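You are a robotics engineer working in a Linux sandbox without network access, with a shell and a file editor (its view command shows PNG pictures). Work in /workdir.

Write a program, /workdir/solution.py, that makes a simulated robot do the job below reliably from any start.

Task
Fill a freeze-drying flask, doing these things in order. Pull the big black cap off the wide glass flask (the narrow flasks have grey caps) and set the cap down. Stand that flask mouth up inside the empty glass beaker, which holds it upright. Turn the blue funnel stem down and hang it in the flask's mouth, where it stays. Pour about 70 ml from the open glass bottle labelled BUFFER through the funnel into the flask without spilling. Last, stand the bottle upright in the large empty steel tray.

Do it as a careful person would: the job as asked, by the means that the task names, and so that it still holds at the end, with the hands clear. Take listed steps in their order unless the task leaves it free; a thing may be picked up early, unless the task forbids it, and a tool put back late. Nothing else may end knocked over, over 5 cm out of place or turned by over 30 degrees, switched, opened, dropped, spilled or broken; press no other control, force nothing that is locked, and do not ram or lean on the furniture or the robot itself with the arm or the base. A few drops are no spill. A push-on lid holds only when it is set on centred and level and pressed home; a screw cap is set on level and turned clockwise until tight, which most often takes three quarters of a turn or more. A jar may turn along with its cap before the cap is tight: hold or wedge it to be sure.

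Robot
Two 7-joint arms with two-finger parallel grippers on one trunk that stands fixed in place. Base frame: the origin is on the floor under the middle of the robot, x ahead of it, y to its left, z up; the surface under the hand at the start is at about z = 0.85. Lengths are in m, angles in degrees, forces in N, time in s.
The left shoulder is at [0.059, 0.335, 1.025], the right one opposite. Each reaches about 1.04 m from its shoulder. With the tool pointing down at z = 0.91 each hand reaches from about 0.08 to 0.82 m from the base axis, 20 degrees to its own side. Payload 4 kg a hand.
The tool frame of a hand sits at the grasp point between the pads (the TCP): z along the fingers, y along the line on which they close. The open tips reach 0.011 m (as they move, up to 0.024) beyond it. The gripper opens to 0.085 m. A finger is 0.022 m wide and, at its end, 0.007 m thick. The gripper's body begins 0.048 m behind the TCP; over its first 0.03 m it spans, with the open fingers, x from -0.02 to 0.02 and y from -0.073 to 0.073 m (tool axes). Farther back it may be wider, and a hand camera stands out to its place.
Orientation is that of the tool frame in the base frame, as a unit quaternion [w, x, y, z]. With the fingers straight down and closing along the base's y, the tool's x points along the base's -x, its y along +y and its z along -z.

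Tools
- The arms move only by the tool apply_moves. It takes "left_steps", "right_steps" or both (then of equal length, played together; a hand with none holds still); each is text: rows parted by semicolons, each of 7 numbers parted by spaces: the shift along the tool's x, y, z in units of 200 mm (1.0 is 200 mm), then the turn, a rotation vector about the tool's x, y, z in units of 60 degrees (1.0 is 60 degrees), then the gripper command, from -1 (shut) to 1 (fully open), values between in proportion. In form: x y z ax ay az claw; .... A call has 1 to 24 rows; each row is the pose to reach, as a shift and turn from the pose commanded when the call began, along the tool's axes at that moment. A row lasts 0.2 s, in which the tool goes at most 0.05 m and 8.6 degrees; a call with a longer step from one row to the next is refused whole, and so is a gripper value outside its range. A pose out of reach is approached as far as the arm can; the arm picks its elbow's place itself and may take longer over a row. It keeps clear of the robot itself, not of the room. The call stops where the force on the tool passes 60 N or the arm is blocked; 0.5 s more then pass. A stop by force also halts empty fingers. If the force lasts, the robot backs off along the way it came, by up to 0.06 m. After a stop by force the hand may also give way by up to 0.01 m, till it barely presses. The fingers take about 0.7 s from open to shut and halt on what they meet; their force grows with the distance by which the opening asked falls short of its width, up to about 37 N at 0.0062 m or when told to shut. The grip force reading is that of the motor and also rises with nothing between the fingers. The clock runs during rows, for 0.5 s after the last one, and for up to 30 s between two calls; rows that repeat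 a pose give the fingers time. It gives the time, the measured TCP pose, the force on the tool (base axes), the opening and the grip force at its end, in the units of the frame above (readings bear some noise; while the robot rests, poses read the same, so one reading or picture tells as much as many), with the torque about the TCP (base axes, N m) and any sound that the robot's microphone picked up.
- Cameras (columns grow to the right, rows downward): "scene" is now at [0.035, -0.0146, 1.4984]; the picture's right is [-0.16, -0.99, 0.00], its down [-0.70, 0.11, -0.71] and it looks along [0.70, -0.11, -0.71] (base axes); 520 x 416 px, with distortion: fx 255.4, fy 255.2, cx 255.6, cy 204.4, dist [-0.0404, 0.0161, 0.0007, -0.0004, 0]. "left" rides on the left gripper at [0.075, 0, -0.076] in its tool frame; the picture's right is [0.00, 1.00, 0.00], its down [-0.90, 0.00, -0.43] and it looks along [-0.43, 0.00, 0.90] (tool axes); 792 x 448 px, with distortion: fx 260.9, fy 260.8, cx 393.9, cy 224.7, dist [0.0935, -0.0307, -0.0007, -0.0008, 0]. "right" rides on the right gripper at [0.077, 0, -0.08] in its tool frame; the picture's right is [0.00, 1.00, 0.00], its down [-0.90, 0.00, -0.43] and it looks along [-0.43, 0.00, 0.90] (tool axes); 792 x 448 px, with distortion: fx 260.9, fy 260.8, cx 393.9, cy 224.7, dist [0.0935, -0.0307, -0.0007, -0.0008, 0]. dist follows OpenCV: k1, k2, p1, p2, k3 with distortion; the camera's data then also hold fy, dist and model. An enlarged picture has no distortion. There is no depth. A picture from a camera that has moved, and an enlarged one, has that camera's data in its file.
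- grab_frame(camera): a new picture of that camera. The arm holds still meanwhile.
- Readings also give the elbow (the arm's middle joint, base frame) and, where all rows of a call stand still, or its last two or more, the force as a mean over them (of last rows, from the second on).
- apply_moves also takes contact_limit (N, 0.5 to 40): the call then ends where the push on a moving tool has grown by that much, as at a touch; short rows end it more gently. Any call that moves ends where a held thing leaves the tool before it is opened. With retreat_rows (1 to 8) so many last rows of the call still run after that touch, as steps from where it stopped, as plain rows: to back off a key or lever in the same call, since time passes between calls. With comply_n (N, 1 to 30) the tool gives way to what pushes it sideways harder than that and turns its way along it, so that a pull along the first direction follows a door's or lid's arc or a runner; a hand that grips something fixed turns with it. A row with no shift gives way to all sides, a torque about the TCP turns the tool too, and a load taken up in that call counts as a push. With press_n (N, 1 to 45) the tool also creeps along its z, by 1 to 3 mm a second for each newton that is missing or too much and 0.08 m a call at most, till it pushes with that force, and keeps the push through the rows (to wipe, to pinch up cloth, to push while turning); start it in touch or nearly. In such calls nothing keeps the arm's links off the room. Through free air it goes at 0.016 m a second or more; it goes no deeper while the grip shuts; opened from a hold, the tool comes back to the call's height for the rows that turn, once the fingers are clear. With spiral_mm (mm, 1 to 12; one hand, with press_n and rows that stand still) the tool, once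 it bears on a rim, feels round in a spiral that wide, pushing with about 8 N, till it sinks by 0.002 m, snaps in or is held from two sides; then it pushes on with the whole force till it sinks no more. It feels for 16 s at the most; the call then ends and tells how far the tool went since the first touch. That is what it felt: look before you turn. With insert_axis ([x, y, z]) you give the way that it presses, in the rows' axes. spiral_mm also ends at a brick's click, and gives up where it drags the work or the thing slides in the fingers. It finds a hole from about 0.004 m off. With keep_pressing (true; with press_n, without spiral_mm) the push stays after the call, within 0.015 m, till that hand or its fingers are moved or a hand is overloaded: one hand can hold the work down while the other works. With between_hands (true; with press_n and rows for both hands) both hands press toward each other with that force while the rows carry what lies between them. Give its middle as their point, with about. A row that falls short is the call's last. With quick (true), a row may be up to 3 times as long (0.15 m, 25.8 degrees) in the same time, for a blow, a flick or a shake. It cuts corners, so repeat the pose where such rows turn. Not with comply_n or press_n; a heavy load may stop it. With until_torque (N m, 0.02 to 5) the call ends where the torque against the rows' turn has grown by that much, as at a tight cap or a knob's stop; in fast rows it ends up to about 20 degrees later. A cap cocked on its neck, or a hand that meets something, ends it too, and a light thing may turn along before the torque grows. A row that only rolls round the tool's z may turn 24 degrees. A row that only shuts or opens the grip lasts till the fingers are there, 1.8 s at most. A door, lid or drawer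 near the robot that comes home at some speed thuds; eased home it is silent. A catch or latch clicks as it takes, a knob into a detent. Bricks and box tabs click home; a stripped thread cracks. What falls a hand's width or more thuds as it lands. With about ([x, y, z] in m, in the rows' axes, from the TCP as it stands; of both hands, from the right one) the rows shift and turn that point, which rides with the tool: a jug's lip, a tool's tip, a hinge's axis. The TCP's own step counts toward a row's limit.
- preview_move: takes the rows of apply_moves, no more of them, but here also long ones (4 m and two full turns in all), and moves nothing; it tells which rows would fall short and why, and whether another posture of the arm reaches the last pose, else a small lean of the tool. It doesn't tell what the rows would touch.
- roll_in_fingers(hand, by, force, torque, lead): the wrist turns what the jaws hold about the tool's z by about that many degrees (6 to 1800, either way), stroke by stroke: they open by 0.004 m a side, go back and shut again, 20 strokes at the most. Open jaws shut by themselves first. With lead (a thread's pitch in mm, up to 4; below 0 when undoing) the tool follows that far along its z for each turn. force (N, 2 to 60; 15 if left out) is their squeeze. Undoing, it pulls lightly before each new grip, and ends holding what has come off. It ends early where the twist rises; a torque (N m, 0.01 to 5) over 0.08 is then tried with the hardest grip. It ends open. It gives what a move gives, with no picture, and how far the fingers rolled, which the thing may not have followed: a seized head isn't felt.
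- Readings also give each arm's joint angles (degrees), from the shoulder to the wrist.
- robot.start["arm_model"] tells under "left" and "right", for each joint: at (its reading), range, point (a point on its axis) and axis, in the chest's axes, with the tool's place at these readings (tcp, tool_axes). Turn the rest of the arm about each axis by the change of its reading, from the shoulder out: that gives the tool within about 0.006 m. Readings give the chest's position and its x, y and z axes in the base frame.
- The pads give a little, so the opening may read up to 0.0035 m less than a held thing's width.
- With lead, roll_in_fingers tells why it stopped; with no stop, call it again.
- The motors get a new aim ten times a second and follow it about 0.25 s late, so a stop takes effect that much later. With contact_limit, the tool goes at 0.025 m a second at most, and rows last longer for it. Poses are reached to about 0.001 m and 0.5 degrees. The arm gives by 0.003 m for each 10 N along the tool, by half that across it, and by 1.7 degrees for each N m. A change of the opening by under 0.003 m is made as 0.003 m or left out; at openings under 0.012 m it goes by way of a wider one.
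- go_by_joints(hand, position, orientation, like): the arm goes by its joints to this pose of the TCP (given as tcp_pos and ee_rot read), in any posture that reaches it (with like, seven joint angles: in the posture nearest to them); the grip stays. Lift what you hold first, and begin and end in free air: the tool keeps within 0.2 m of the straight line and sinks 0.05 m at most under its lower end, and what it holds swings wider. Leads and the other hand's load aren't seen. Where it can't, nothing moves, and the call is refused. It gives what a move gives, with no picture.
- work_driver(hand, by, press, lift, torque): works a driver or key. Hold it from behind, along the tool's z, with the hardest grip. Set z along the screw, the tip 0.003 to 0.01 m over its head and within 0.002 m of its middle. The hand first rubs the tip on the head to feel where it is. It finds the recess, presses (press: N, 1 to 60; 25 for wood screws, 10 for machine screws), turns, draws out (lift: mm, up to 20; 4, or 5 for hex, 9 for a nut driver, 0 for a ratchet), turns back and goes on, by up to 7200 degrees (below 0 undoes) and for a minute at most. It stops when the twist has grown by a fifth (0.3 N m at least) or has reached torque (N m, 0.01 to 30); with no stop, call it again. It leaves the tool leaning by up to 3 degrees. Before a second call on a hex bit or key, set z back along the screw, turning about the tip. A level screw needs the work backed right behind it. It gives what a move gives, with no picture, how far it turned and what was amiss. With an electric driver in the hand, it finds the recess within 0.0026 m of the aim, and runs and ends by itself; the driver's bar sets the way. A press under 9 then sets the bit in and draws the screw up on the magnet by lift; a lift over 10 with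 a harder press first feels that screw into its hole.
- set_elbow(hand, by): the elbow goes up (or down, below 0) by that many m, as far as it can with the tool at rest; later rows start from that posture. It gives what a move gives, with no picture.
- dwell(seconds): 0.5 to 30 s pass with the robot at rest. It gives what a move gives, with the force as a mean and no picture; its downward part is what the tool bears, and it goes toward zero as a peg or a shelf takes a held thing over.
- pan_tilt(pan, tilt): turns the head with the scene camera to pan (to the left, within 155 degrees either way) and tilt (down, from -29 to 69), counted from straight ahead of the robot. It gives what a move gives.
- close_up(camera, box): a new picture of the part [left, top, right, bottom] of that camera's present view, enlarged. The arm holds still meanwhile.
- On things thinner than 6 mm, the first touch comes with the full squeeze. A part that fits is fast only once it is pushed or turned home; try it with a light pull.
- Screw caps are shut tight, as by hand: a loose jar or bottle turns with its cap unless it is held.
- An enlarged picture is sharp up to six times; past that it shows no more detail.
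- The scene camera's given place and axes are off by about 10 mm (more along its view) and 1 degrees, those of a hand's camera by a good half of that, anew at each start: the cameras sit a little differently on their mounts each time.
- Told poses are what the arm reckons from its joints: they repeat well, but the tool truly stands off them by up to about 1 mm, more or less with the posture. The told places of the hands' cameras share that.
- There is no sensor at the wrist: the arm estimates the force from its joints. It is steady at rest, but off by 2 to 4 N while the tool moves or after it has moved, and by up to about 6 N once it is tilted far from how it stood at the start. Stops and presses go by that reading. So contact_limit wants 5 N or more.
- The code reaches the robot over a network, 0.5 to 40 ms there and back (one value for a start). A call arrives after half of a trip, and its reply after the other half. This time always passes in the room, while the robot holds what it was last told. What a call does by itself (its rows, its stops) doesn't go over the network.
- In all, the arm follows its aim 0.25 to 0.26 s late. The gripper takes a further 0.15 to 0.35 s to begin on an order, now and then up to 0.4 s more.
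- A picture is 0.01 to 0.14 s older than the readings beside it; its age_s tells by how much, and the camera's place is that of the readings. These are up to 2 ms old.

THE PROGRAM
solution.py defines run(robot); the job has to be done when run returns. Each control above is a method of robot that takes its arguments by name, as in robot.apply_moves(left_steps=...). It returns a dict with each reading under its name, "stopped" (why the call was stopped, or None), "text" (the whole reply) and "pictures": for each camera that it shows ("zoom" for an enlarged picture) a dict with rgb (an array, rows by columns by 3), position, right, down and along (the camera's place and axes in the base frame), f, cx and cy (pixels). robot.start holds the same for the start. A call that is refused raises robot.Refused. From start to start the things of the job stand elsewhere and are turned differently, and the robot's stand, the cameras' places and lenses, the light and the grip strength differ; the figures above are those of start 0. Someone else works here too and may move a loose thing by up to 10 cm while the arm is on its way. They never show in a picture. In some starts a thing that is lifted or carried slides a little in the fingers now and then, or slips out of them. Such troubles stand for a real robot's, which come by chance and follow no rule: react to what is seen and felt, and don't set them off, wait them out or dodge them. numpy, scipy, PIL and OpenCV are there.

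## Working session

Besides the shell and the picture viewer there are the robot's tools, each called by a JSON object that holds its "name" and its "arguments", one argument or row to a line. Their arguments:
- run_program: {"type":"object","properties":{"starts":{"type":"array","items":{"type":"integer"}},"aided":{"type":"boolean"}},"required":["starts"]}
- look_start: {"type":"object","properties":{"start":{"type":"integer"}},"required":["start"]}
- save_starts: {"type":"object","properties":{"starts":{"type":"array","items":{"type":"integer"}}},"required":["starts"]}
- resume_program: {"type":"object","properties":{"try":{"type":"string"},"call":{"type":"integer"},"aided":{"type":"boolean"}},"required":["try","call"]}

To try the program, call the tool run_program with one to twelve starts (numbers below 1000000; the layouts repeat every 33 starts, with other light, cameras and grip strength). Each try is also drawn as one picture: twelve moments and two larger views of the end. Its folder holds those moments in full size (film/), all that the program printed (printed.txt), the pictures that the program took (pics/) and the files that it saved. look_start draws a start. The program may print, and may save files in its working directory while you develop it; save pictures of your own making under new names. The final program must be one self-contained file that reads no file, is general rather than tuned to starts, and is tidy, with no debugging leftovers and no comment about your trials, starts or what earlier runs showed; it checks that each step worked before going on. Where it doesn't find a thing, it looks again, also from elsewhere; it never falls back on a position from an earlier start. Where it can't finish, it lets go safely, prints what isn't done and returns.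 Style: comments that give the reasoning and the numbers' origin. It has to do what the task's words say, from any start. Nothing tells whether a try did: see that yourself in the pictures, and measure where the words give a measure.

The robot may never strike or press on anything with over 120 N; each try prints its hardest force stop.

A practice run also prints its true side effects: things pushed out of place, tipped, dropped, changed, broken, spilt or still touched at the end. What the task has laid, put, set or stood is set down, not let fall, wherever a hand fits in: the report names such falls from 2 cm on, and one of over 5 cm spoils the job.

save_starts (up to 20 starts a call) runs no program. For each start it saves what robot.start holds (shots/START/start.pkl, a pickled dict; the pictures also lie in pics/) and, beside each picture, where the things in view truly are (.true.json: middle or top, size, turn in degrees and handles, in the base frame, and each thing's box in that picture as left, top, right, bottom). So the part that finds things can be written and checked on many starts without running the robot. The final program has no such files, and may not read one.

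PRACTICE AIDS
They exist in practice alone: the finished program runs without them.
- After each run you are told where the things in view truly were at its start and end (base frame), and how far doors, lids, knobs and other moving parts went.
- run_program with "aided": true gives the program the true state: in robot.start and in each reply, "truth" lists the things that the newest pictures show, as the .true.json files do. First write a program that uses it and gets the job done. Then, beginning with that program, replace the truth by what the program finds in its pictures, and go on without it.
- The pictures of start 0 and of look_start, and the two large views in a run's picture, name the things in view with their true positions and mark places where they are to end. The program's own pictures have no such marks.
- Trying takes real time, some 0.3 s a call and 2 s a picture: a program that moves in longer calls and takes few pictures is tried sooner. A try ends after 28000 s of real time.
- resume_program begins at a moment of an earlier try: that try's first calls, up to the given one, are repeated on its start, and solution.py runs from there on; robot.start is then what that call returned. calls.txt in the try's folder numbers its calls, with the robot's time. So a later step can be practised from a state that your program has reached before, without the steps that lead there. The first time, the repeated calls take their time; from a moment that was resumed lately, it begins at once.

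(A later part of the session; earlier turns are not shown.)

```bash
cd /workdir; cat src/p3.py
```

```text
# ---------------------------------------------------------------- pictures

class View:
    """A hand camera's picture, with the camera's pose and all that may hide something in it.

    The black `hands` spoil any line that crosses them, even from behind.  The `screens` (Balls,
    by thing or arm) only hide what lies behind them.
    """

    def __init__(self, picture, tool_pose, mount, hands, screens):
        u, _, vt = np.linalg.svd(np.column_stack([picture[k] for k in ('right', 'down', 'along')]))
        self.told, self.tool = pose(picture['position'], u @ vt), tool_pose
        self.focal = np.array([picture['f'], picture.get('fy', picture['f'])], float)
        self.centre = np.array([picture['cx'], picture['cy']], float)
        self.distortion = np.array(picture.get('dist', np.zeros(5)), float)
        self.rgb, self.hands, self.screens = np.ascontiguousarray(picture['rgb']), hands, screens
        # Logarithms make contrasts independent of brightness and colour cast; the 12 tames
        # the grain in black parts.
        red, green, blue = np.moveaxis(np.log(self.rgb.astype(np.float32) + 12), 2, 0)
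        self.layers = {'grey': (red + green + blue) / 3, 'blue': blue - (red + green) / 2,
                       'brown': red - green}
        self.set_mount(mount)

    def set_mount(self, mount):
        self.pose = self.told @ nudge(mount)
        h, w = self.rgb.shape[:2]
        grid = np.mgrid[1.5:h:4, 1.5:w:4][::-1].transpose(1, 2, 0)
        to_balls = self.hands.middles - self.eye
        far = np.linalg.norm(to_balls, axis=1)
        seen = far > self.hands.radii + 0.02          # not the camera's own housing and stalk
        edge = np.sqrt(1 - (1.15 * self.hands.radii[seen] / far[seen]) ** 2)
        covered = (self.rays(grid.reshape(-1, 2)) @ unit(to_balls[seen]).T > edge).any(1)
        free = cv2.morphologyEx((~covered).reshape(grid.shape[:2]).astype(np.uint8),
                                cv2.MORPH_OPEN, np.ones((7, 7), np.uint8))
        self.layers['free'] = cv2.resize(free, (w, h), interpolation=cv2.INTER_NEAREST).astype(np.float32)

    @property
    def eye(self):
        return self.pose[:3, 3]

    def on_hand(self):
        """The same view with the tool frame as its base frame."""
        view = copy.copy(self)
        view.pose = inverse(self.tool) @ self.pose
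        return view

    def of(self, thing):
        """The same view for looking at a thing, which must not count as hiding itself."""
        view = copy.copy(self)
        view.screens = {owner: balls for owner, balls in self.screens.items() if owner is not thing}
        return view

    def pixels(self, points):
        local = (np.asarray(points) - self.eye) @ self.pose[:3, :3]
        depth = np.maximum(local[..., 2], 1e-3)
        x, y = local[..., 0] / depth, local[..., 1] / depth
        k1, k2, p1, p2, k3 = self.distortion
        r2 = np.minimum(x * x + y * y, 3.2)           # the lens model holds only inside the picture
        bulge = 1 + r2 * (k1 + r2 * (k2 + r2 * k3))
        return np.stack([x * bulge + 2 * p1 * x * y + p2 * (r2 + 2 * x * x),
                         y * bulge + 2 * p2 * x * y + p1 * (r2 + 2 * y * y)], -1) * self.focal + self.centre

    def bearings(self, pixels):
        """Unit rays through pixels, in the camera's own axes."""
        K = np.diag([*self.focal, 1.0])
        K[:2, 2] = self.centre
        flat = cv2.undistortPointsIter(np.asarray(pixels, float).reshape(-1, 1, 2), K, self.distortion,
                                       None, None, (cv2.TERM_CRITERIA_COUNT, 12, 0)).reshape(-1, 2)
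        return unit(np.column_stack([flat, np.ones(len(flat))]))

    def rays(self, pixels):
        return self.bearings(pixels) @ self.pose[:3, :3].T

    def sample(self, layer, pixels):
        """A layer's values at pixels (n, m, 2); 'free' is 0 outside the picture."""
        border = cv2.BORDER_CONSTANT if layer == 'free' else cv2.BORDER_REPLICATE
        return cv2.remap(self.layers[layer], np.clip(pixels, -9999, 9999).astype(np.float32), None,
                         cv2.INTER_LINEAR, borderMode=border)

    def shows(self, points):
        shown = self.sample('free', self.pixels(points[None]))[0] > 0.99
        sights = points - self.eye
        for balls in self.screens.values():
            middles = balls.middles - self.eye
            along = unit(sights) @ middles.T
            before = (0 < along) & (along < np.linalg.norm(sights, axis=1)[:, None])
            shown &= ~(before & ((middles ** 2).sum(1) - along ** 2 < balls.radii ** 2)).any(1)
        return shown


# ---------------------------------------------------------------- fitting outlines

# The kinds of line that things show in a picture: the layer to read, and the contrast
# (a difference of logarithms) that counts as half sure.
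KINDS = {'rim': ('grey', 0.12),       # a thin dark line, as the cut edge of glass
         'shine': ('grey', 0.08),     # a thin bright line, as a rolled steel edge
         'dark': ('grey', 0.30),      # darker inside than outside
         'blue': ('blue', 0.25),      # bluer inside
         'brown': ('brown', 0.05),    # redder inside
         'edge': ('grey', 0.10)}      # any step, as at the side of glass or steel


def evidence(kind, inside, on, outside):
    """The contrast that three samples across a line give for that kind of line."""
    if kind == 'rim':
        return np.maximum(np.minimum(inside, outside) - on, 0)
    if kind == 'shine':
        return np.maximum(on - np.maximum(inside, outside), 0)
    if kind == 'edge':
        return abs(inside - outside)
    return np.maximum(outside - inside if kind == 'dark' else inside - outside, 0)


class Lines:
    """Lines fixed on a thing, as points with tangents and outward directions."""

    def __init__(self, kind, points, tangents, outward, width=0.0):
        self.kind, self.width = kind, width
        self.marks = np.array(points, float), unit(tangents), unit(outward)

    def seen_from(self, eye):
        return self.marks


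def circle(count):
    angles = np.linspace(0, 2 * np.pi, count, endpoint=False)
    return np.column_stack([np.cos(angles), np.sin(angles), np.zeros(count)])


def rim(radius, z, width, kind='rim'):
    out = circle(60)
    return Lines(kind, out * radius + UP * z, np.cross(UP, out), out, width)


def straight_lines(kind, segments, spacing, width=0.0):
    """Lines from (start, end, outward) triples."""
    points, tangents, outward = [], [], []
    for a, b, out in np.array(segments, float):
        n = max(2, round(np.linalg.norm(b - a) / spacing))
        points += [a + (b - a) * (k + 0.5) / n for k in range(n)]
        tangents += [b - a] * n
        outward += [out] * n
    return Lines(kind, points, tangents, outward, width)


def rounded_oblong(kind, half_sizes, corner, z, width):
    ways = np.arange(0, 360, 30)
    segments = []
    for a, b in zip(ways, ways + 30):                 # three chords make a corner
        middle = np.sign(level(a + 15)) * [half_sizes[0] - corner, half_sizes[1] - corner, 0] + UP * z
        segments.append((middle + corner * level(a), middle + corner * level(b), level(a + 15)))
    segments += [(segments[k - 1][1], segments[k][0], level(ways[k])) for k in (0, 3, 6, 9)]
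    return straight_lines(kind, segments, 0.007, width)


class Outline:
    """The silhouette of a round body, given by its (radius, height) profile from foot to top."""

    def __init__(self, kind, profile, ends=(True, True)):
        self.kind, self.width, self.ends = kind, 0.0, ends
        self.profile = np.array([(0, profile[0][1]), *profile, (0, profile[-1][1])], float)

    def seen_from(self, eye):
        away, height = max(math.hypot(*eye[:2]), 1e-6), eye[2]
        spin = turn(UP, heading_of(eye))
        runs = np.diff(self.profile, axis=0)
        normals = unit(runs[:, ::-1] * [1, -1])
        # A band of the surface faces the eye where the cosine of the azimuth, times this
        # slope, passes this offset.
        slope = normals[:, 0] * away
        offset = (normals * (self.profile[:-1] - [0, height])).sum(1)
        marks = []
        for k, (r, z) in enumerate(self.profile[:-1]):
            if abs(offset[k]) < slope[k]:                 # the band has two silhouette lines
                n = max(1, round(np.linalg.norm(runs[k]) / 0.003))
                shares = (np.arange(n)[:, None] + 0.5) / n
                for side in (1, -1):
                    out = level(side * math.degrees(math.acos(offset[k] / slope[k])))
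                    along = out * runs[k, 0] + UP * runs[k, 1]
                    marks.append([out * r + UP * z + along * shares, np.tile(along, (n, 1)),
                                  np.tile(out * normals[k, 0] + UP * normals[k, 1], (n, 1))])
            if k > 0 and (k > 1 or self.ends[0]) and (k < len(runs) - 1 or self.ends[1]):
                out = circle(max(12, round(2 * np.pi * r / 0.003)))      # a corner ring, in part
                out = out[(out[:, 0] * slope[k - 1] > offset[k - 1]) != (out[:, 0] * slope[k] > offset[k])]
                both = normals[k - 1] + normals[k]
                marks.append([out * r + UP * z, np.cross(UP, out), out * both[0] + UP * both[1]])
        points, tangents, outward = (np.concatenate([np.zeros((0, 3))] + [m[i] for m in marks]) @ spin.T
                                     for i in range(3))
        # Keep the points beside which the sight passes the whole body.
        sight = unit(points - eye)
        across = unit(np.cross(sight, tangents))
        across *= np.sign((across * outward).sum(1))[:, None]
        ray = (points + 0.001 * across)[:, None] + sight[:, None] * np.linspace(-0.12, 0.12, 81)[:, None]
        body = np.interp(ray[..., 2], self.profile[1:-1, 1], self.profile[1:-1, 0], left=0, right=0)
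        keep = ~(np.hypot(ray[..., 0], ray[..., 1]) < body).any(1)
        if self.kind == 'edge':       # seen end on, a glass wall is lost behind cap, rim and shoulder
            keep &= abs(sight[:, 2]) < 0.92
        return points[keep], unit(tangents[keep]), across[keep]


@dataclass
class Match:
    """A fitted pose; per part of the shape, how well the pictures show it (0 to 1) and in how many views."""
    pose: np.ndarray
    scores: np.ndarray
    cover: np.ndarray

    @property
    def merit(self):
        """For choosing among fits: the first part counts double, and a mere glimpse less."""
        worth = self.scores * self.cover / (self.cover + 0.25)
        return worth[0] + worth.sum()


def read_across(view, part, T, reach, masked=True):
    """Read a picture across a part's lines, up to `reach` m to either side.

    Returns the points, the change of their place in the readings per metre of shift, the
    readings as 0 to 1 for a line at each place, and the share of the part that is in view.
    """
    points, tangents, outward = part.seen_from(at(inverse(T), *view.eye))
    if len(points) < 4:
        return None
    points, tangents, outward = carry(T, points), tangents @ T[:3, :3].T, outward @ T[:3, :3].T
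    pixels = view.pixels(points)
    gain = np.stack([view.pixels(points + e * 1e-4) - pixels for e in np.eye(3)], -1) / 1e-4
    along = unit((gain @ tangents[..., None])[..., 0])
    across = along[:, ::-1] * [1, -1]
    out = np.cross(unit(points - view.eye), tangents)
    out *= np.sign((out * outward).sum(1))[:, None]
    across *= np.where(((gain @ out[..., None])[..., 0] * across).sum(1) < 0, -1, 1)[:, None]
    gain = (across[:, None] @ gain)[:, 0]
    if masked:
        keep = view.shows(points)
    else:
        keep = ((pixels > 2) & (pixels < np.array(view.rgb.shape[1::-1]) - 3)).all(1)
    if keep.sum() < 4:
        return None
    points, pixels, along, across, gain, outward = (
        a[keep] for a in (points, pixels, along, across, gain, outward))
    scale = np.median(np.linalg.norm(gain, axis=1))                   # pixels per metre
    half = part.width * abs((gain * outward).sum(1))[:, None] / 2     # half the line's width
    places = np.arange(-int(2 * reach * scale) - 8, int(2 * reach * scale) + 9) / 2
    layer, half_sure = KINDS[part.kind]
    slide = np.clip(0.0007 * scale, 1.0, 2.0)

    def read(extra, shifts=(-1, 0, 1)):               # averaged along the line, against grain
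        line = pixels[:, None] + (places + extra)[..., None] * across[:, None]
        values = sum(view.sample(layer, line + k * slide * along[:, None]) for k in shifts) / len(shifts)
        return gaussian_filter1d(values, max(1.0, float(np.median(half))), axis=1, mode='nearest')

    contrast = evidence(part.kind, read(-half - 1.3), read(0.0), read(half + 1.3))
    if part.kind == 'edge':           # clutter has steps every way; a line has none along itself
        contrast = np.maximum(contrast - gaussian_filter1d(abs(read(0.0, (2,)) - read(0.0, (-2,))), 2), 0)
    # Strong lines count little more than clear ones, and each keeps a sharp peak.
    peak = maximum_filter1d(contrast, 9, axis=1)
    return points, gain * 2, contrast ** 2 / ((peak + 1e-6) * (peak + half_sure)), keep.mean()


def fit(parts, T, views, spread, frame=None, masked=True):
    """Move pose T until the parts' lines lie on those of the pictures.

    `spread` gives how far T may be off, as three shifts (m) and three turns (degrees) along
    and about the axes of `frame`; by default the base axes at the thing.  The search draws
    random changes and closes in on the best, so that stray lines do not hold it.
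    """
    frame = pose(T[:3, 3]) if frame is None else frame
    spread = np.concatenate([spread[:3], np.radians(spread[3:])])
    total, start = np.zeros(6), T
    for share in (1.0, 0.3, 0.1, 0.0):
        rows, tables, owners, cover = [], [], [], np.zeros(len(parts))
        for view, (number, part) in itertools.product(views, enumerate(parts)):
            reach = 2.5 * share * (spread[:3].max() + 0.08 * spread[3:].max())
            found = read_across(view, part, T, reach, masked)
            if found:
                points, gain, table, seen = found
                rows.append(np.hstack([gain @ frame[:3, :3],
                                       np.cross(points - frame[:3, 3], gain) @ frame[:3, :3]]) * spread)
                tables.append(table)
                owners += [number] * len(points)
                cover[number] += seen
        if not rows:
            return Match(T, np.zeros(len(parts)), cover)
        middle = max(t.shape[1] for t in tables) // 2 + 1
        table = np.vstack([np.pad(t, ((0, 0), (middle - t.shape[1] // 2,) * 2)) for t in tables])
        rows, every = np.vstack(rows), np.arange(len(table))
        if share == 0:
            best = table[:, middle - 2:middle + 3].max(1)             # within a pixel
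            counts = np.bincount(owners, minlength=len(parts))
            return Match(T, np.bincount(owners, best, len(parts)) / np.maximum(counts, 1), cover)
        mean, scatter = np.zeros(6), np.eye(6) * share ** 2
        for _ in range(12):
            draws = RANDOM.multivariate_normal(mean, scatter, 300, method='cholesky')
            places = draws @ rows.T
            blurred = cv2.GaussianBlur(table, (0, 0), max(0.8, 0.3 * np.median(places.std(0))), sigmaY=0.01)
            blurred /= max(blurred.max(), 1e-6)
            worth = blurred[every, np.clip(np.rint(places).astype(int) + middle, 0, 2 * middle)].sum(1)
            elite = draws[np.argsort(1.5 * ((draws + total) ** 2).sum(1) - worth)[:36]]
            mean, scatter = elite.mean(0), 0.8 * np.cov(elite.T) + 0.2 * scatter
        total += mean
        T = frame @ nudge(total * spread) @ inverse(frame) @ start


def search(part, rest, views, turns=(0,), around=None, count=20):
    """Likely poses of a thing that lies as at pose `rest`, but elsewhere on the bench and turned.

    The pictures are laid onto the level plane through the part, in cells of 2 mm, and the part's
    lines as seen from above are tried at every cell.
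    """
    low, high = ((0.2, -0.68), (1.04, 0.68)) if around is None else (around[:2] - 0.22, around[:2] + 0.22)
    cell, ways = 0.002, 24
    points, _, outward = part.seen_from(at(inverse(rest), 0, 0, 30))
    points, outward = carry(rest, points), outward @ rest[:3, :3].T
    grid = np.mgrid[low[0]:high[0]:cell, low[1]:high[1]:cell].transpose(1, 2, 0)
    plane = np.dstack([grid, np.full(grid.shape[:2], points[:, 2].mean())])
    layer, half_sure = KINDS[part.kind]
    pixels = [view.pixels(plane) for view in views]
    values = np.array([view.sample(layer, p) for view, p in zip(views, pixels)])
    frees = np.array([cv2.erode(view.sample('free', p), np.ones((5, 5))) for view, p in zip(views, pixels)])
    if part.kind in ('dark', 'blue'):
        # A solid body stands out of the plane, so each view shows it over other cells.  Those
        # that it covers in all views are its cross-section.
        sign = 1 if part.kind == 'dark' else -1
        values = sign * np.where(frees > 0.99, sign * values, -9).max(0, keepdims=True)
        frees = cv2.erode((frees > 0.99).any(0).astype(np.float32), np.ones((5, 5)))[None]
    maps, weight = np.zeros((ways, *grid.shape[:2]), np.float32), frees.sum(0) + 0.5
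    for on, free in zip(values, frees):
        for k, (dx, dy, _) in enumerate(circle(ways) * 1.8):
            inside, outside = (cv2.warpAffine(on, np.array([[1, 0, s * dy], [0, 1, s * dx]]), on.shape[::-1])
                               for s in (1, -1))
            contrast = evidence(part.kind, inside, on, outside)
            maps[k] += cv2.dilate(contrast / (contrast + half_sure), np.ones((2, 2))) * free
    if part.kind == 'edge':
        maps -= np.roll(maps, ways // 4, 0)           # as much across as along is clutter
    margin = math.ceil(np.hypot(points[:, 0], points[:, 1]).max() / cell) + 1
    maps = np.pad(maps / weight, ((0, 0), (margin, margin), (margin, margin)))
    best, best_turn = np.zeros_like(weight), np.zeros_like(weight)
    sides = np.rint(np.arctan2(outward[:, 1], outward[:, 0]) * 2 / np.pi) % 4
    for degrees in turns:
        R = turn(UP, degrees)
        cells, facing = np.rint(points @ R.T / cell).astype(int) + margin, outward @ R.T
        score = np.ones_like(weight)
        for side in np.unique(sides):                 # a product: one strong edge alone is not the thing
            found = [maps[round(heading_of(out) * ways / 360) % ways, i:i + len(score), j:j + score.shape[1]]
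                     for (i, j, _), out in zip(cells[sides == side], facing[sides == side])]
            score *= np.maximum(sum(found) / len(found), 0) + 0.02
        best_turn[score > best] = degrees
        best = np.maximum(best, score)
    poses = []
    for _ in range(count):
        i, j = np.unravel_index(best.argmax(), best.shape)
        poses.append(pose([*grid[i, j], 0], turn(UP, best_turn[i, j])) @ rest)
        best[max(i - 8, 0):i + 9, max(j - 8, 0):j + 9] = 0
    return poses


# ---------------------------------------------------------------- the cameras' true places

def pad_edges(gap):
    """The edges of the open finger pads that the hand's own camera sees, in the tool frame."""
    segments = []
    for s in (1, -1):
        face, near, far = s * gap / 2, s * (gap / 2 + 0.0012), s * (gap / 2 + 0.006)
        segments += [((0.011, near, 0.0070), (0.011, far, 0.0070), (1, 0, 1)),          # tip, upper side
                     ((0.006, face, 0.0107), (-0.006, face, 0.0107), (0, -s, 1)),       # tip, inner side
                     ((-0.011, face, 0.005), (-0.011, face, -0.022), (-1, -s, 0)),      # lower edge
                     ((0.011, near, 0.004), (0.011, near, -0.024), (0, s, 0)),          # rubber to metal
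                     ((0.011, near, -0.0268), (0.011, far, -0.0268), (1, 0, 1))]        # rear end
    return straight_lines('dark', segments, 0.0015)


def measure_mount(views, gap):
    """Shift and turn of a hand camera off its told place, from views taken with open fingers.

    The rays to one mark from two views must lie in a plane with the line between the two
    camera places.  That gives the turn well but the shift only to 2 mm, which the sight of
    the hand's own pads then narrows down.
    """
    sift = cv2.SIFT_create(2500, contrastThreshold=0.012, enable_precise_upscale=True)
    marks = []
    for view in views:
        mask = cv2.erode(view.layers['free'].astype(np.uint8), np.ones((21, 21), np.uint8))
        points, looks = sift.detectAndCompute(cv2.cvtColor(view.rgb, cv2.COLOR_RGB2GRAY), mask)
        marks.append((view.bearings([p.pt for p in points]), looks))
    index, bearings = [], []
    for i, j in itertools.combinations(range(len(views)), 2):
        for best, second in cv2.BFMatcher().knnMatch(marks[i][1], marks[j][1], k=2):
            if best.distance < 0.75 * second.distance:
                index.append((i, j))
                bearings.append((marks[i][0][best.queryIdx], marks[j][0][best.trainIdx]))
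    if len(index) < 40:
        raise Trouble('too few marks in view to measure the camera')
    told, bearings = np.array([v.told for v in views])[np.array(index)], np.array(bearings)
    in_tool = inverse(views[0].tool) @ views[0].told
    pads = None                       # where the camera sees the middle between the pads

    def misses(mount, keep=slice(None)):              # in pixels
        cameras = told[keep] @ nudge(mount)
        rays = (cameras[..., :3, :3] @ bearings[keep][..., None])[..., 0]
        normals = np.cross(unit(cameras[:, :1, :3, 3] - cameras[:, 1:, :3, 3]), rays)
        return views[0].focal[0] * (normals[:, 0] * rays[:, 1]).sum(1) / np.sqrt((normals ** 2).sum((1, 2)))

    def pulls(mount):                 # a weak one to the told place; 0.1 mm at the pads counts as 0.3 pixels
        at_pads = np.zeros(3) if pads is None else at(in_tool @ nudge(mount), *pads) / 0.0001
        return 0.3 * np.concatenate([mount / spread, at_pads])

    mount, spread = np.zeros(6), np.array([0.02] * 3 + [0.03] * 3)
    for limit, with_pads in ((20, False), (6, False), (2, False), (2, True), (1.2, True)):
        keep = abs(misses(mount)) < limit
        if with_pads:
            for view in views:
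                view.set_mount(mount)
            match = fit([pad_edges(gap)], pose(), [v.on_hand() for v in views],
                        [0.003] * 3 + [0] * 3, masked=False)
            if match.scores[0] > 0.3:
                pads = at(inverse(in_tool @ nudge(mount)), *match.pose[:3, 3])
        # The logarithm keeps wrong matches from pulling hard.
        mount = least_squares(
            lambda m: np.concatenate([np.sign(e := misses(m, keep)) * limit / 3
                                      * np.sqrt(np.log1p((3 * e / limit) ** 2)), pulls(m)]),
            mount, x_scale=spread).x
    for view in views:
        view.set_mount(mount)
    return mount
```

```bash
cd /workdir; cat src/p4.py src/p5.py
```

```text
# ---------------------------------------------------------------- the things

@dataclass(eq=False)
class Shape:
    """What a thing looks like and takes up.  Its z is its axis and its origin its foot."""
    parts: list                       # lines to fit, the most telling first
    balls: np.ndarray                 # x, y, z, radius
    radius: float
    height: float
    sure: float = 0.35                # the least score of the first part that counts as seen
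    sought: int = 0                   # the part to search the bench for
    turns: range = range(1)           # those about its axis at which it looks different
    most_lean: float = 180.0          # while it is carried


def beads(*rows):
    return np.array([(0, 0, z, r) for r, z in rows])


def hoop(radius, z, ball, count):
    return np.column_stack([circle(count) * radius + UP * z, np.full(count, ball)])


# Profiles are (radius, height), read off enlarged pictures of the things.
FLASK_SIDE = [(0.015, 0.0), (0.021, 0.0035), (0.0255, 0.0095), (0.0285, 0.017), (0.0295, 0.025), (0.0295, 0.097)]
CAP_SIDE = [(0.0345, 0.0), (0.0345, 0.0195), (0.018, 0.0205), (0.018, 0.054)]
CAP_SEAT = 0.108                      # height of the cap's lower edge on the flask

FLASK = Shape([rim(0.0248, 0.119, 0.002), Outline('edge', FLASK_SIDE, (True, False))],
              beads((0.0295, 0.026), (0.0295, 0.05), (0.0295, 0.075), (0.028, 0.1)), 0.0295, 0.119,
              sure=0.25, sought=1)
CAP = Shape([Outline('dark', CAP_SIDE)],
            np.vstack([hoop(0.023, 0.011, 0.013, 8), beads((0.019, 0.038))]), 0.0345, 0.054, sure=0.45)
CAPPED_FLASK = Shape([Outline('dark', [(r, z + CAP_SEAT) for r, z in CAP_SIDE]), FLASK.parts[1]],
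                     np.vstack([FLASK.balls, CAP.balls + [0, 0, CAP_SEAT, 0]]), 0.0345, 0.162, sure=0.39)
BEAKER = Shape([rim(0.0347, 0.095, 0.002), Outline('edge', [(0.0355, 0.003), (0.0355, 0.09)], (False, False))],
               beads(), 0.039, 0.095, sure=0.3)
FUNNEL = Shape([Outline('blue', [(0.0575, 0.0), (0.0575, 0.004), (0.0085, 0.07), (0.006, 0.125)])],
               np.vstack([hoop(0.05, 0.006, 0.01, 14), [[0.068, 0, 0.002, 0.012]],
                          beads((0.032, 0.022), (0.018, 0.05), (0.01, 0.08), (0.009, 0.1), (0.008, 0.118))]),
               0.0575, 0.125)
BOTTLE = Shape([rim(0.017, 0.136, 0.003),
                Outline('edge', [(0.035, 0.005), (0.035, 0.085), (0.0185, 0.112), (0.0185, 0.134)], (False, False))],
               np.vstack([hoop(0.022, 0.012, 0.014, 8),
                          beads((0.035, 0.04), (0.035, 0.06), (0.035, 0.078), (0.0195, 0.12))]),
               0.035, 0.136, most_lean=25.0)
TRAY = Shape([rounded_oblong('shine', (0.102, 0.062), 0.016, 0.021, 0.002),
              rounded_oblong('edge', (0.1035, 0.0635), 0.0175, 0.021, 0.0)], beads(), 0.12, 0.022,
             turns=range(0, 180, 5))
# The near right corner of the cardboard sheet that is taped to the bench.
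SHEET = Shape([straight_lines('brown', [((0, 0.01, 0), (0, 0.25, 0), (-1, 0, 0)),
                                        ((0.01, 0, 0), (0.25, 0, 0), (0, -1, 0))], 0.008)], beads(), 0, 0.004,
              turns=range(-20, 21, 2))


def lying(height, slope):
    """The pose of a thing on its side: its foot this high over the bench, its axis this many degrees up."""
    return pose([0, 0, TABLE + height], turn([0, 1, 0], 90 - slope))


STANDING, ON_SHEET = pose([0, 0, TABLE]), pose([0, 0, TABLE + 0.004])
# The ways in which things come to rest.  They follow from the profiles: on its side, a thing
# rolls on its two widest rings.
RESTS = {CAPPED_FLASK: [lying(0.032, 3)], FLASK: [lying(0.0315, 0)], BOTTLE: [STANDING],
         FUNNEL: [STANDING, lying(0.055, -22.4)],
         CAP: [ON_SHEET, lying(0.056, -90), lying(0.0365, 0), lying(0.0415, -25.6)]}


@dataclass(eq=False)
class Thing:
    name: str
    shape: Shape
    rest: np.ndarray                  # how it lies on the bench, at x = y = 0 and not turned
    pose: np.ndarray = None
    base: 'Thing' = None              # what it stands or hangs in
    lost: bool = False                # it has dropped; its pose is where it was last held

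    @property
    def place(self):
        return self.pose[:3, 3]

    @property
    def axis(self):
        return self.pose[:3, 2]

    @property
    def middle(self):
        return at(self.pose, 0, 0, self.shape.height / 2)

    def solid(self):
        if len(self.shape.balls) == 0:
            return Column(self.place, self.shape.radius, self.place[2] + self.shape.height)
        return Balls(carry(self.pose, self.shape.balls[:, :3]), self.shape.balls[:, 3])

    def seen(self, match, share=1.0):
        return match.cover[0] > 0.45 * share and match.scores[0] > self.shape.sure * share

    def glimpsed(self, match):
        """Enough to believe that it is still there: a fainter first part, or a clear second one."""
        return self.seen(match, 0.6) or ((match.cover[1:] > 0.5) & (match.scores[1:] > 0.4)).any()

    def fit(self, T, views, spread, frame=None):
        return fit(self.shape.parts, T, [view.of(self) for view in views], spread, frame)

    def turns(self, rest):
        """The turns about the vertical at which it looks different."""
        return self.shape.turns if abs(rest[2, 2]) > 0.99 else range(0, 360, 10)

    def settle(self, T, views):
        """Fit it near T as it lies on the bench.

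        Its height is known, and must not creep from fit to fit, unless it has dropped: then it
        may have come to lie on something.
        """
        middle = pose(at(T, 0, 0, self.shape.height / 2))
        if self.lost:
            return self.fit(T, views, [0.008, 0.008, 0.006, 6, 6, 8], middle)
        spread = [0.005, 0.005, 0.0005, 0, 0, 4 * (len(self.turns(T)) > 1)]
        return self.fit(moved(T, UP * (self.rest - T)[2, 3]), views, spread, middle)

    def find(self, views, near=None):
        """Search the views for it, all over or near its former pose; tells whether it was found."""
        part, around = self.shape.parts[self.shape.sought], None if near is None else near[:3, 3]
        guesses = np.array([search(part, rest, views, self.turns(rest), around)
                            for rest in (RESTS[self.shape] if self.lost else [self.rest])]).swapaxes(0, 1)
        same = None if near is None or self.lost else self.settle(near, views)
        for batch in (guesses[:4], guesses[4:])[:1 + (len(views) > 2)]:
            matches = (self.settle(T, views) for T in np.concatenate(batch))
            best = max(filter(self.seen, matches), key=lambda m: m.merit, default=None)
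            if same and self.glimpsed(same) and (best is None or same.merit > 0.9 * best.merit):
                best = same
            if best:
                self.adopt(best.pose, views)
                if self.lost:
                    self.rest, self.lost = moved(self.pose, self.place * [-1, -1, 0]), False
                return True
        return False

    def adopt(self, T, views):
        """Take a fitted pose.  The funnel's is spun so that its x points at the tab."""
        if self.shape is FUNNEL:
            blue = np.zeros(72)
            for view in views:
                tab = view.pixels(carry(T, np.concatenate([circle(72) * r for r in (0.064, 0.071)])))[None]
                share = np.clip(view.sample('blue', tab) / 0.5, 0, 1) * view.sample('free', tab)
                behind = covers_cone(T, view.eye, np.concatenate([circle(72) * r for r in (0.064, 0.071)]))
                blue += (share[0] * ~behind).reshape(2, 72).min(0)
            blue = gaussian_filter1d(blue, 1.5, mode='wrap')
            if blue.max() > np.median(blue) + 0.3:
                T = T @ pose(axes=turn(UP, 5.0 * blue.argmax()))
        self.pose = T


def covers_cone(T, eye, points):
    """Whether the sight of points, given in a funnel's frame, is in line with its body."""
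    sight = unit(points - at(inverse(T), *eye))
    ray = points[:, None] + sight[:, None] * np.linspace(-0.16, 0.16, 161)[:, None]
    profile = FUNNEL.parts[0].profile[1:-1]
    body = np.interp(ray[..., 2], profile[:, 1], profile[:, 0] + 0.003, left=0, right=0)
    return (np.hypot(ray[..., 0], ray[..., 1]) < body).any(1)


# ---------------------------------------------------------------- the work cell

def camera_at(target, heading, elevation, distance, roll=0):
    """The tool pose whose camera sees a target from this way and this far, clear of the fingers.

    The camera looks 25.5 degrees toward the fingers; the target is put 12 degrees off its axis.
    With a roll of 180 the camera hangs under the hand, and so gets lower.
    """
    axes = tool(heading, elevation - 13.5 * math.cos(math.radians(roll)), roll)
    return pose(target - distance * tool(heading, elevation)[:, 2] - axes @ [0.077, 0, -0.08], axes)


# Looks over the bench as (x, y, heading, elevation, distance).  Together they cover all that
# the arms reach, each place from two or more sides, and turn each camera enough to measure it.
SURVEY = {'left': [(0.50, 0.32, 0, 70, 0.44), (0.52, 0.08, -25, 70, 0.42), (0.66, 0.10, -80, 58, 0.38),
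                   (0.78, 0.08, -45, 78, 0.36), (0.78, 0.12, -15, 50, 0.42), (0.74, 0.16, 30, 68, 0.38)],
          'right': [(0.50, -0.42, 0, 72, 0.44), (0.52, -0.16, 25, 70, 0.42), (0.66, 0.04, 65, 52, 0.42),
                    (0.76, 0.0, 30, 66, 0.38), (0.74, -0.08, -15, 62, 0.40), (0.68, -0.30, -12, 50, 0.45)]}
PARK = {'left': pose([0.30, 0.56, 1.22], tool(0, 60)), 'right': pose([0.30, -0.56, 1.22], tool(0, 60))}
# How far a load may be off its reckoned hold, as shifts and turns in the tool's axes.  Clamped
# across, it mostly slides along the pads or swings about y; pinched by its wall, it also rocks.
CLAMPED, PINCHED = (0.005, 0.0015, 0.005, 1.5, 6, 1.5), (0.004, 0.002, 0.004, 5, 6, 5)


class Cell:
    """The robot, the things around it, and the ways to look at them."""

    def __init__(self, robot):
        self.robot, self.readings, self.sounds = robot, robot.start, ''
        self.left, self.right = Arm(self, 'left'), Arm(self, 'right')
        self.flask = Thing('wide flask', CAPPED_FLASK, RESTS[CAPPED_FLASK][0])
        self.cap = Thing('black cap', CAP, ON_SHEET)
        self.beaker = Thing('beaker', BEAKER, STANDING)
        self.funnel = Thing('funnel', FUNNEL, STANDING)
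        self.bottle = Thing('bottle', BOTTLE, STANDING)
        self.tray = Thing('tray', TRAY, STANDING)
        self.sheet = Thing('cardboard sheet', SHEET, ON_SHEET)
        self.things = [self.flask, self.cap, self.beaker, self.funnel, self.bottle, self.tray]
        # Until the sheet is found, all far room to the sides counts as taken.
        self.furniture = [Block(((0.64, -1), (2, -0.33)), 1.27), Block(((0.72, 0.44), (2, 1)), 1.27)]
        self.clutter = None
        self.troubles = 0                 # in the present step
        self.doubted = []                 # things to look for before the next try
        self.cleared = []                 # those that were looked for to no purpose

    def note(self, reply):
        self.readings = reply
        self.sounds += str(reply.get('heard') or '')

    def other(self, arm):
        return self.right if arm is self.left else self.left

    def placed(self):
        """The things that are known and in no hand."""
        return [t for t in self.things if t.pose is not None and not t.lost
                and t not in (self.left.load, self.right.load)]

    # ---- what is in the way

    def overhead(self, arm):
        return [bench_up_to(TALLEST), MAST, self.other(arm).solid(), *self.furniture,
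                *(t.solid() for t in self.placed())]

    def room(self, arm, *touched, clutter=True):
        """What a low move must miss: (with all of the arm, with all but its fingers and load)."""
        solids = [MAST, self.other(arm).solid(), *self.furniture, *([self.clutter] if clutter else []),
                  *(t.solid() for t in self.placed() if t not in touched)]
        # Up to 28 mm lie the small things: the bottle's cap, the tray's wall.
        return solids, [bench_up_to(0.028), *(t.solid() for t in touched if t in self.placed())]

    # ---- looking

    def look(self, arm, target=None, size=0.2):
        """A picture; with a target, an enlarged one of `size` m around it."""
        if target is None:
            picture = self.robot.grab_frame(camera=arm.side)['pictures'][arm.side]
        else:
            target = at(inverse(arm.pose), *target)
            limit = np.array(arm.lens.rgb.shape[1::-1])
            half = min(size / 2 * arm.lens.focal[0] / np.linalg.norm(target - arm.lens.eye), limit[1] / 2 - 1)
            middle = np.clip(arm.lens.pixels(target), half, limit - 1 - half)
            box = np.concatenate([middle - half, middle + half]).round().astype(int).tolist()
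            picture = self.robot.close_up(camera=arm.side, box=box)['pictures']['zoom']
        balls = np.vstack([np.column_stack([carry(a.pose, b[:, :3]), b[:, 3]]) for a in (self.left, self.right)
                           for b in (finger_balls(a.gap), hand_balls(a.gap))])
        screens = {t: t.solid() for t in [*self.placed(), self.left.load, self.right.load] if t and len(t.shape.balls)}
        screens[self.other(arm)] = self.other(arm).solid()
        return View(picture, arm.pose, arm.mount, Balls(balls[:, :3], balls[:, 3]), screens)

    def tour(self, arm):
        """Views from the survey's poses, as far as the arm gets there."""
        for x, y, *way in SURVEY[arm.side]:
            try:
                arm.go(camera_at(np.array([x, y, TABLE]), *way))
            except NoWay:
                continue
            yield self.look(arm)

    def circle_round(self, arm, target):
        """Views of a place from up to three sides."""
        choices = {key: key[2] / 0.1 for key in itertools.product(range(-180, 180, 20), (50, 65, 80), (0.36, 0.44))}
        for _ in range(3):
            try:
                heading, *_ = arm.reach(choices, lambda key: [camera_at(target, *key)])
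            except NoWay:
                return
            yield self.look(arm)
            choices = {key: cost for key, cost in choices.items() if level(key[0]) @ level(heading) < 0.7}

    def park(self, arm):
        """Take an arm out of the way; a load keeps its lean."""
        place = PARK[arm.side][:3, 3]
        if np.linalg.norm(arm.pose[:3, 3] - place) < 0.02:
            return
        if arm.load:
            arm.rise()
            axes = arm.pose[:3, :3]
            arm.reach({spin: 0 for spin in range(-180, 180, 20)}, lambda spin: [pose(place, turn(UP, spin) @ axes)])
        else:
            arm.go(PARK[arm.side])

    def survey(self):
        views = []
        self.park(self.right)
        for arm in (self.left, self.right):
            own = list(self.tour(arm))
            arm.mount = measure_mount(own, arm.gap)
            arm.lens = own[0].on_hand()
            views += own
            self.park(arm)
        for thing in (self.sheet, self.flask, self.beaker, self.funnel, self.bottle, self.tray):
            if not thing.find(views):
                self.hunt(thing)
        self.furnish()

    def furnish(self):
        """The dryer (body, door, handle), the carton and the small parts, measured from the sheet's corner."""
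        corner = self.sheet.pose @ pose(axes=turn(UP, 4.4))
        self.furniture = [Block(((0.178, -0.65), (0.7, -0.158)), 1.22, corner),
                          Block(((0.153, -0.65), (0.2, -0.170)), 1.18, corner),
                          Block(((0.105, -0.46), (0.2, -0.385)), 1.12, corner),
                          Block(((0.21, 0.68), (0.6, 1.0)), 1.26, corner)]
        self.clutter = Block(((0.11, 0.29), (0.7, 0.9)), TABLE + 0.06, corner)

    def hunt(self, thing):
        """Look for a thing with each hand: first round its last known place, then all over the bench."""
        last = thing.pose
        place = np.zeros(3) if last is None else np.array([*last[:2, 3], TABLE + 0.03])
        arms = [arm for arm in (self.left, self.right) if not arm.load] or [self.right]
        arms.sort(key=lambda arm: np.linalg.norm(SHOULDER[arm.side] - place))
        for near, arm in itertools.product([None] if last is None else [last, None], arms):
            self.park(self.other(arm))
            if not arm.load:
                arm.rise()
                arm.set_opening(0.085)
            if thing.find(list(self.tour(arm) if near is None else self.circle_round(arm, place)), near):
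                break
        else:
            self.cleared.append(thing)
            raise Trouble(f'the {thing.name} was not found')
        if last is not None and np.linalg.norm(thing.place - last[:3, 3]) < 0.015:
            self.cleared.append(thing)
        for rider in self.things:
            if rider.base is thing:
                rider.pose = moved(rider.pose, thing.place - last[:3, 3])
        self.park(arm)

    def confirm(self, thing, views):
        """Update a thing on the bench (or None) from new views, and see that its neighbours are in place."""
        for other in self.placed():
            if other is thing:
                last, middle = thing.pose, thing.middle
                if not thing.find(views, last) or np.linalg.norm(thing.middle - middle) > 0.015:
                    thing.pose = last             # after a move, one sight is too little to go by
                    self.doubted.append(thing)
            elif other.base is None and other not in (self.tray, *self.cleared):      # the tray is in nobody's way
                match = other.settle(other.pose, views)
                if match.cover[0] > 0.7 and not other.glimpsed(match):
                    self.doubted.append(other)
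        if self.doubted:
            raise Trouble(f'the {self.doubted[0].name} is not where it was')

    def make_sure(self, check, target):
        """Whether `check` passes on the present views or, failing that, on views from other sides."""
        if check([self.look(self.left), self.look(self.right)]):
            return True
        for arm in (self.left, self.right):
            if not arm.load:
                self.park(self.other(arm))
                if check(list(self.circle_round(arm, target))):
                    return True
        return False

    def gauge(self, arm, views):
        """Measure how the load sits in the fingers; tells whether the views show it."""
        load, spread = arm.load, PINCHED if arm.gap < 0.012 else CLAMPED

        def best_of(slides, swings):
            changes = (nudge([x, 0, z, 0, math.radians(s), 0]) for x in slides for z in slides for s in swings)
            return max((load.fit(arm.pose @ change @ arm.hold, views, spread, arm.pose) for change in changes),
                       key=lambda match: match.merit)

        match = best_of([0], (-8, 0, 8))
        # A rim alone can fit in a wrong pose; sides that are in their place score over 0.3.
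        sides = match.scores[1:][match.cover[1:] > 0.3] > 0.3
        if not (load.seen(match) and sides.all()):
            far = best_of(np.linspace(-0.028, 0.028, 5), range(-30, 31, 15))      # all that the pads allow
            if load.seen(far) and far.merit > 1.1 * match.merit and (far.scores > match.scores - 0.05).all():
                match = far
            elif not (load.glimpsed(match) or (sides.any() and match.cover[0] < 0.5)):
                return False
        load.adopt(match.pose, views)
        arm.hold = inverse(arm.pose) @ load.pose
        return True

    def watch(self, arm, target, elevation, across=None):
        """Bring an idle hand's camera to see a target past the other arm, and out of its way.

        It looks down by about `elevation` and, if it can, square to the heading `across`.
        """
        worker = self.other(arm)
        swept = worker.solid(np.vstack([worker.ahead[::2], worker.ahead[-1:]]))
        screens = [worker.solid(worker.ahead[[0, -1]]), *self.furniture,
                   *(t.solid() for t in self.placed() if np.linalg.norm((t.place - target)[:2]) > 0.03)]
        choices = {}
        for heading, lift, distance in itertools.product(range(-180, 180, 15), (0, 10, 20), (0.30, 0.38, 0.46, 0.56)):
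            sight = target - tool(heading, elevation + lift)[:, 2] * np.linspace(0.1, distance, 12)[:, None]
            free = min(s.distance(sight).min() for s in screens)
            skew = 0 if across is None else 3 * (level(heading) @ level(across)) ** 2
            for roll in (0, 180)[:1 + (elevation + lift < 45)] * bool(free > 0.01):
                choices[heading, elevation + lift, distance, roll] = (
                    skew + distance / 0.12 + lift / 8 + max(0.05 - free, 0) / 0.015 + roll / 360)
        arm.reach(choices, lambda key: [camera_at(target, *key)], (self.overhead(arm) + [swept], []))
```

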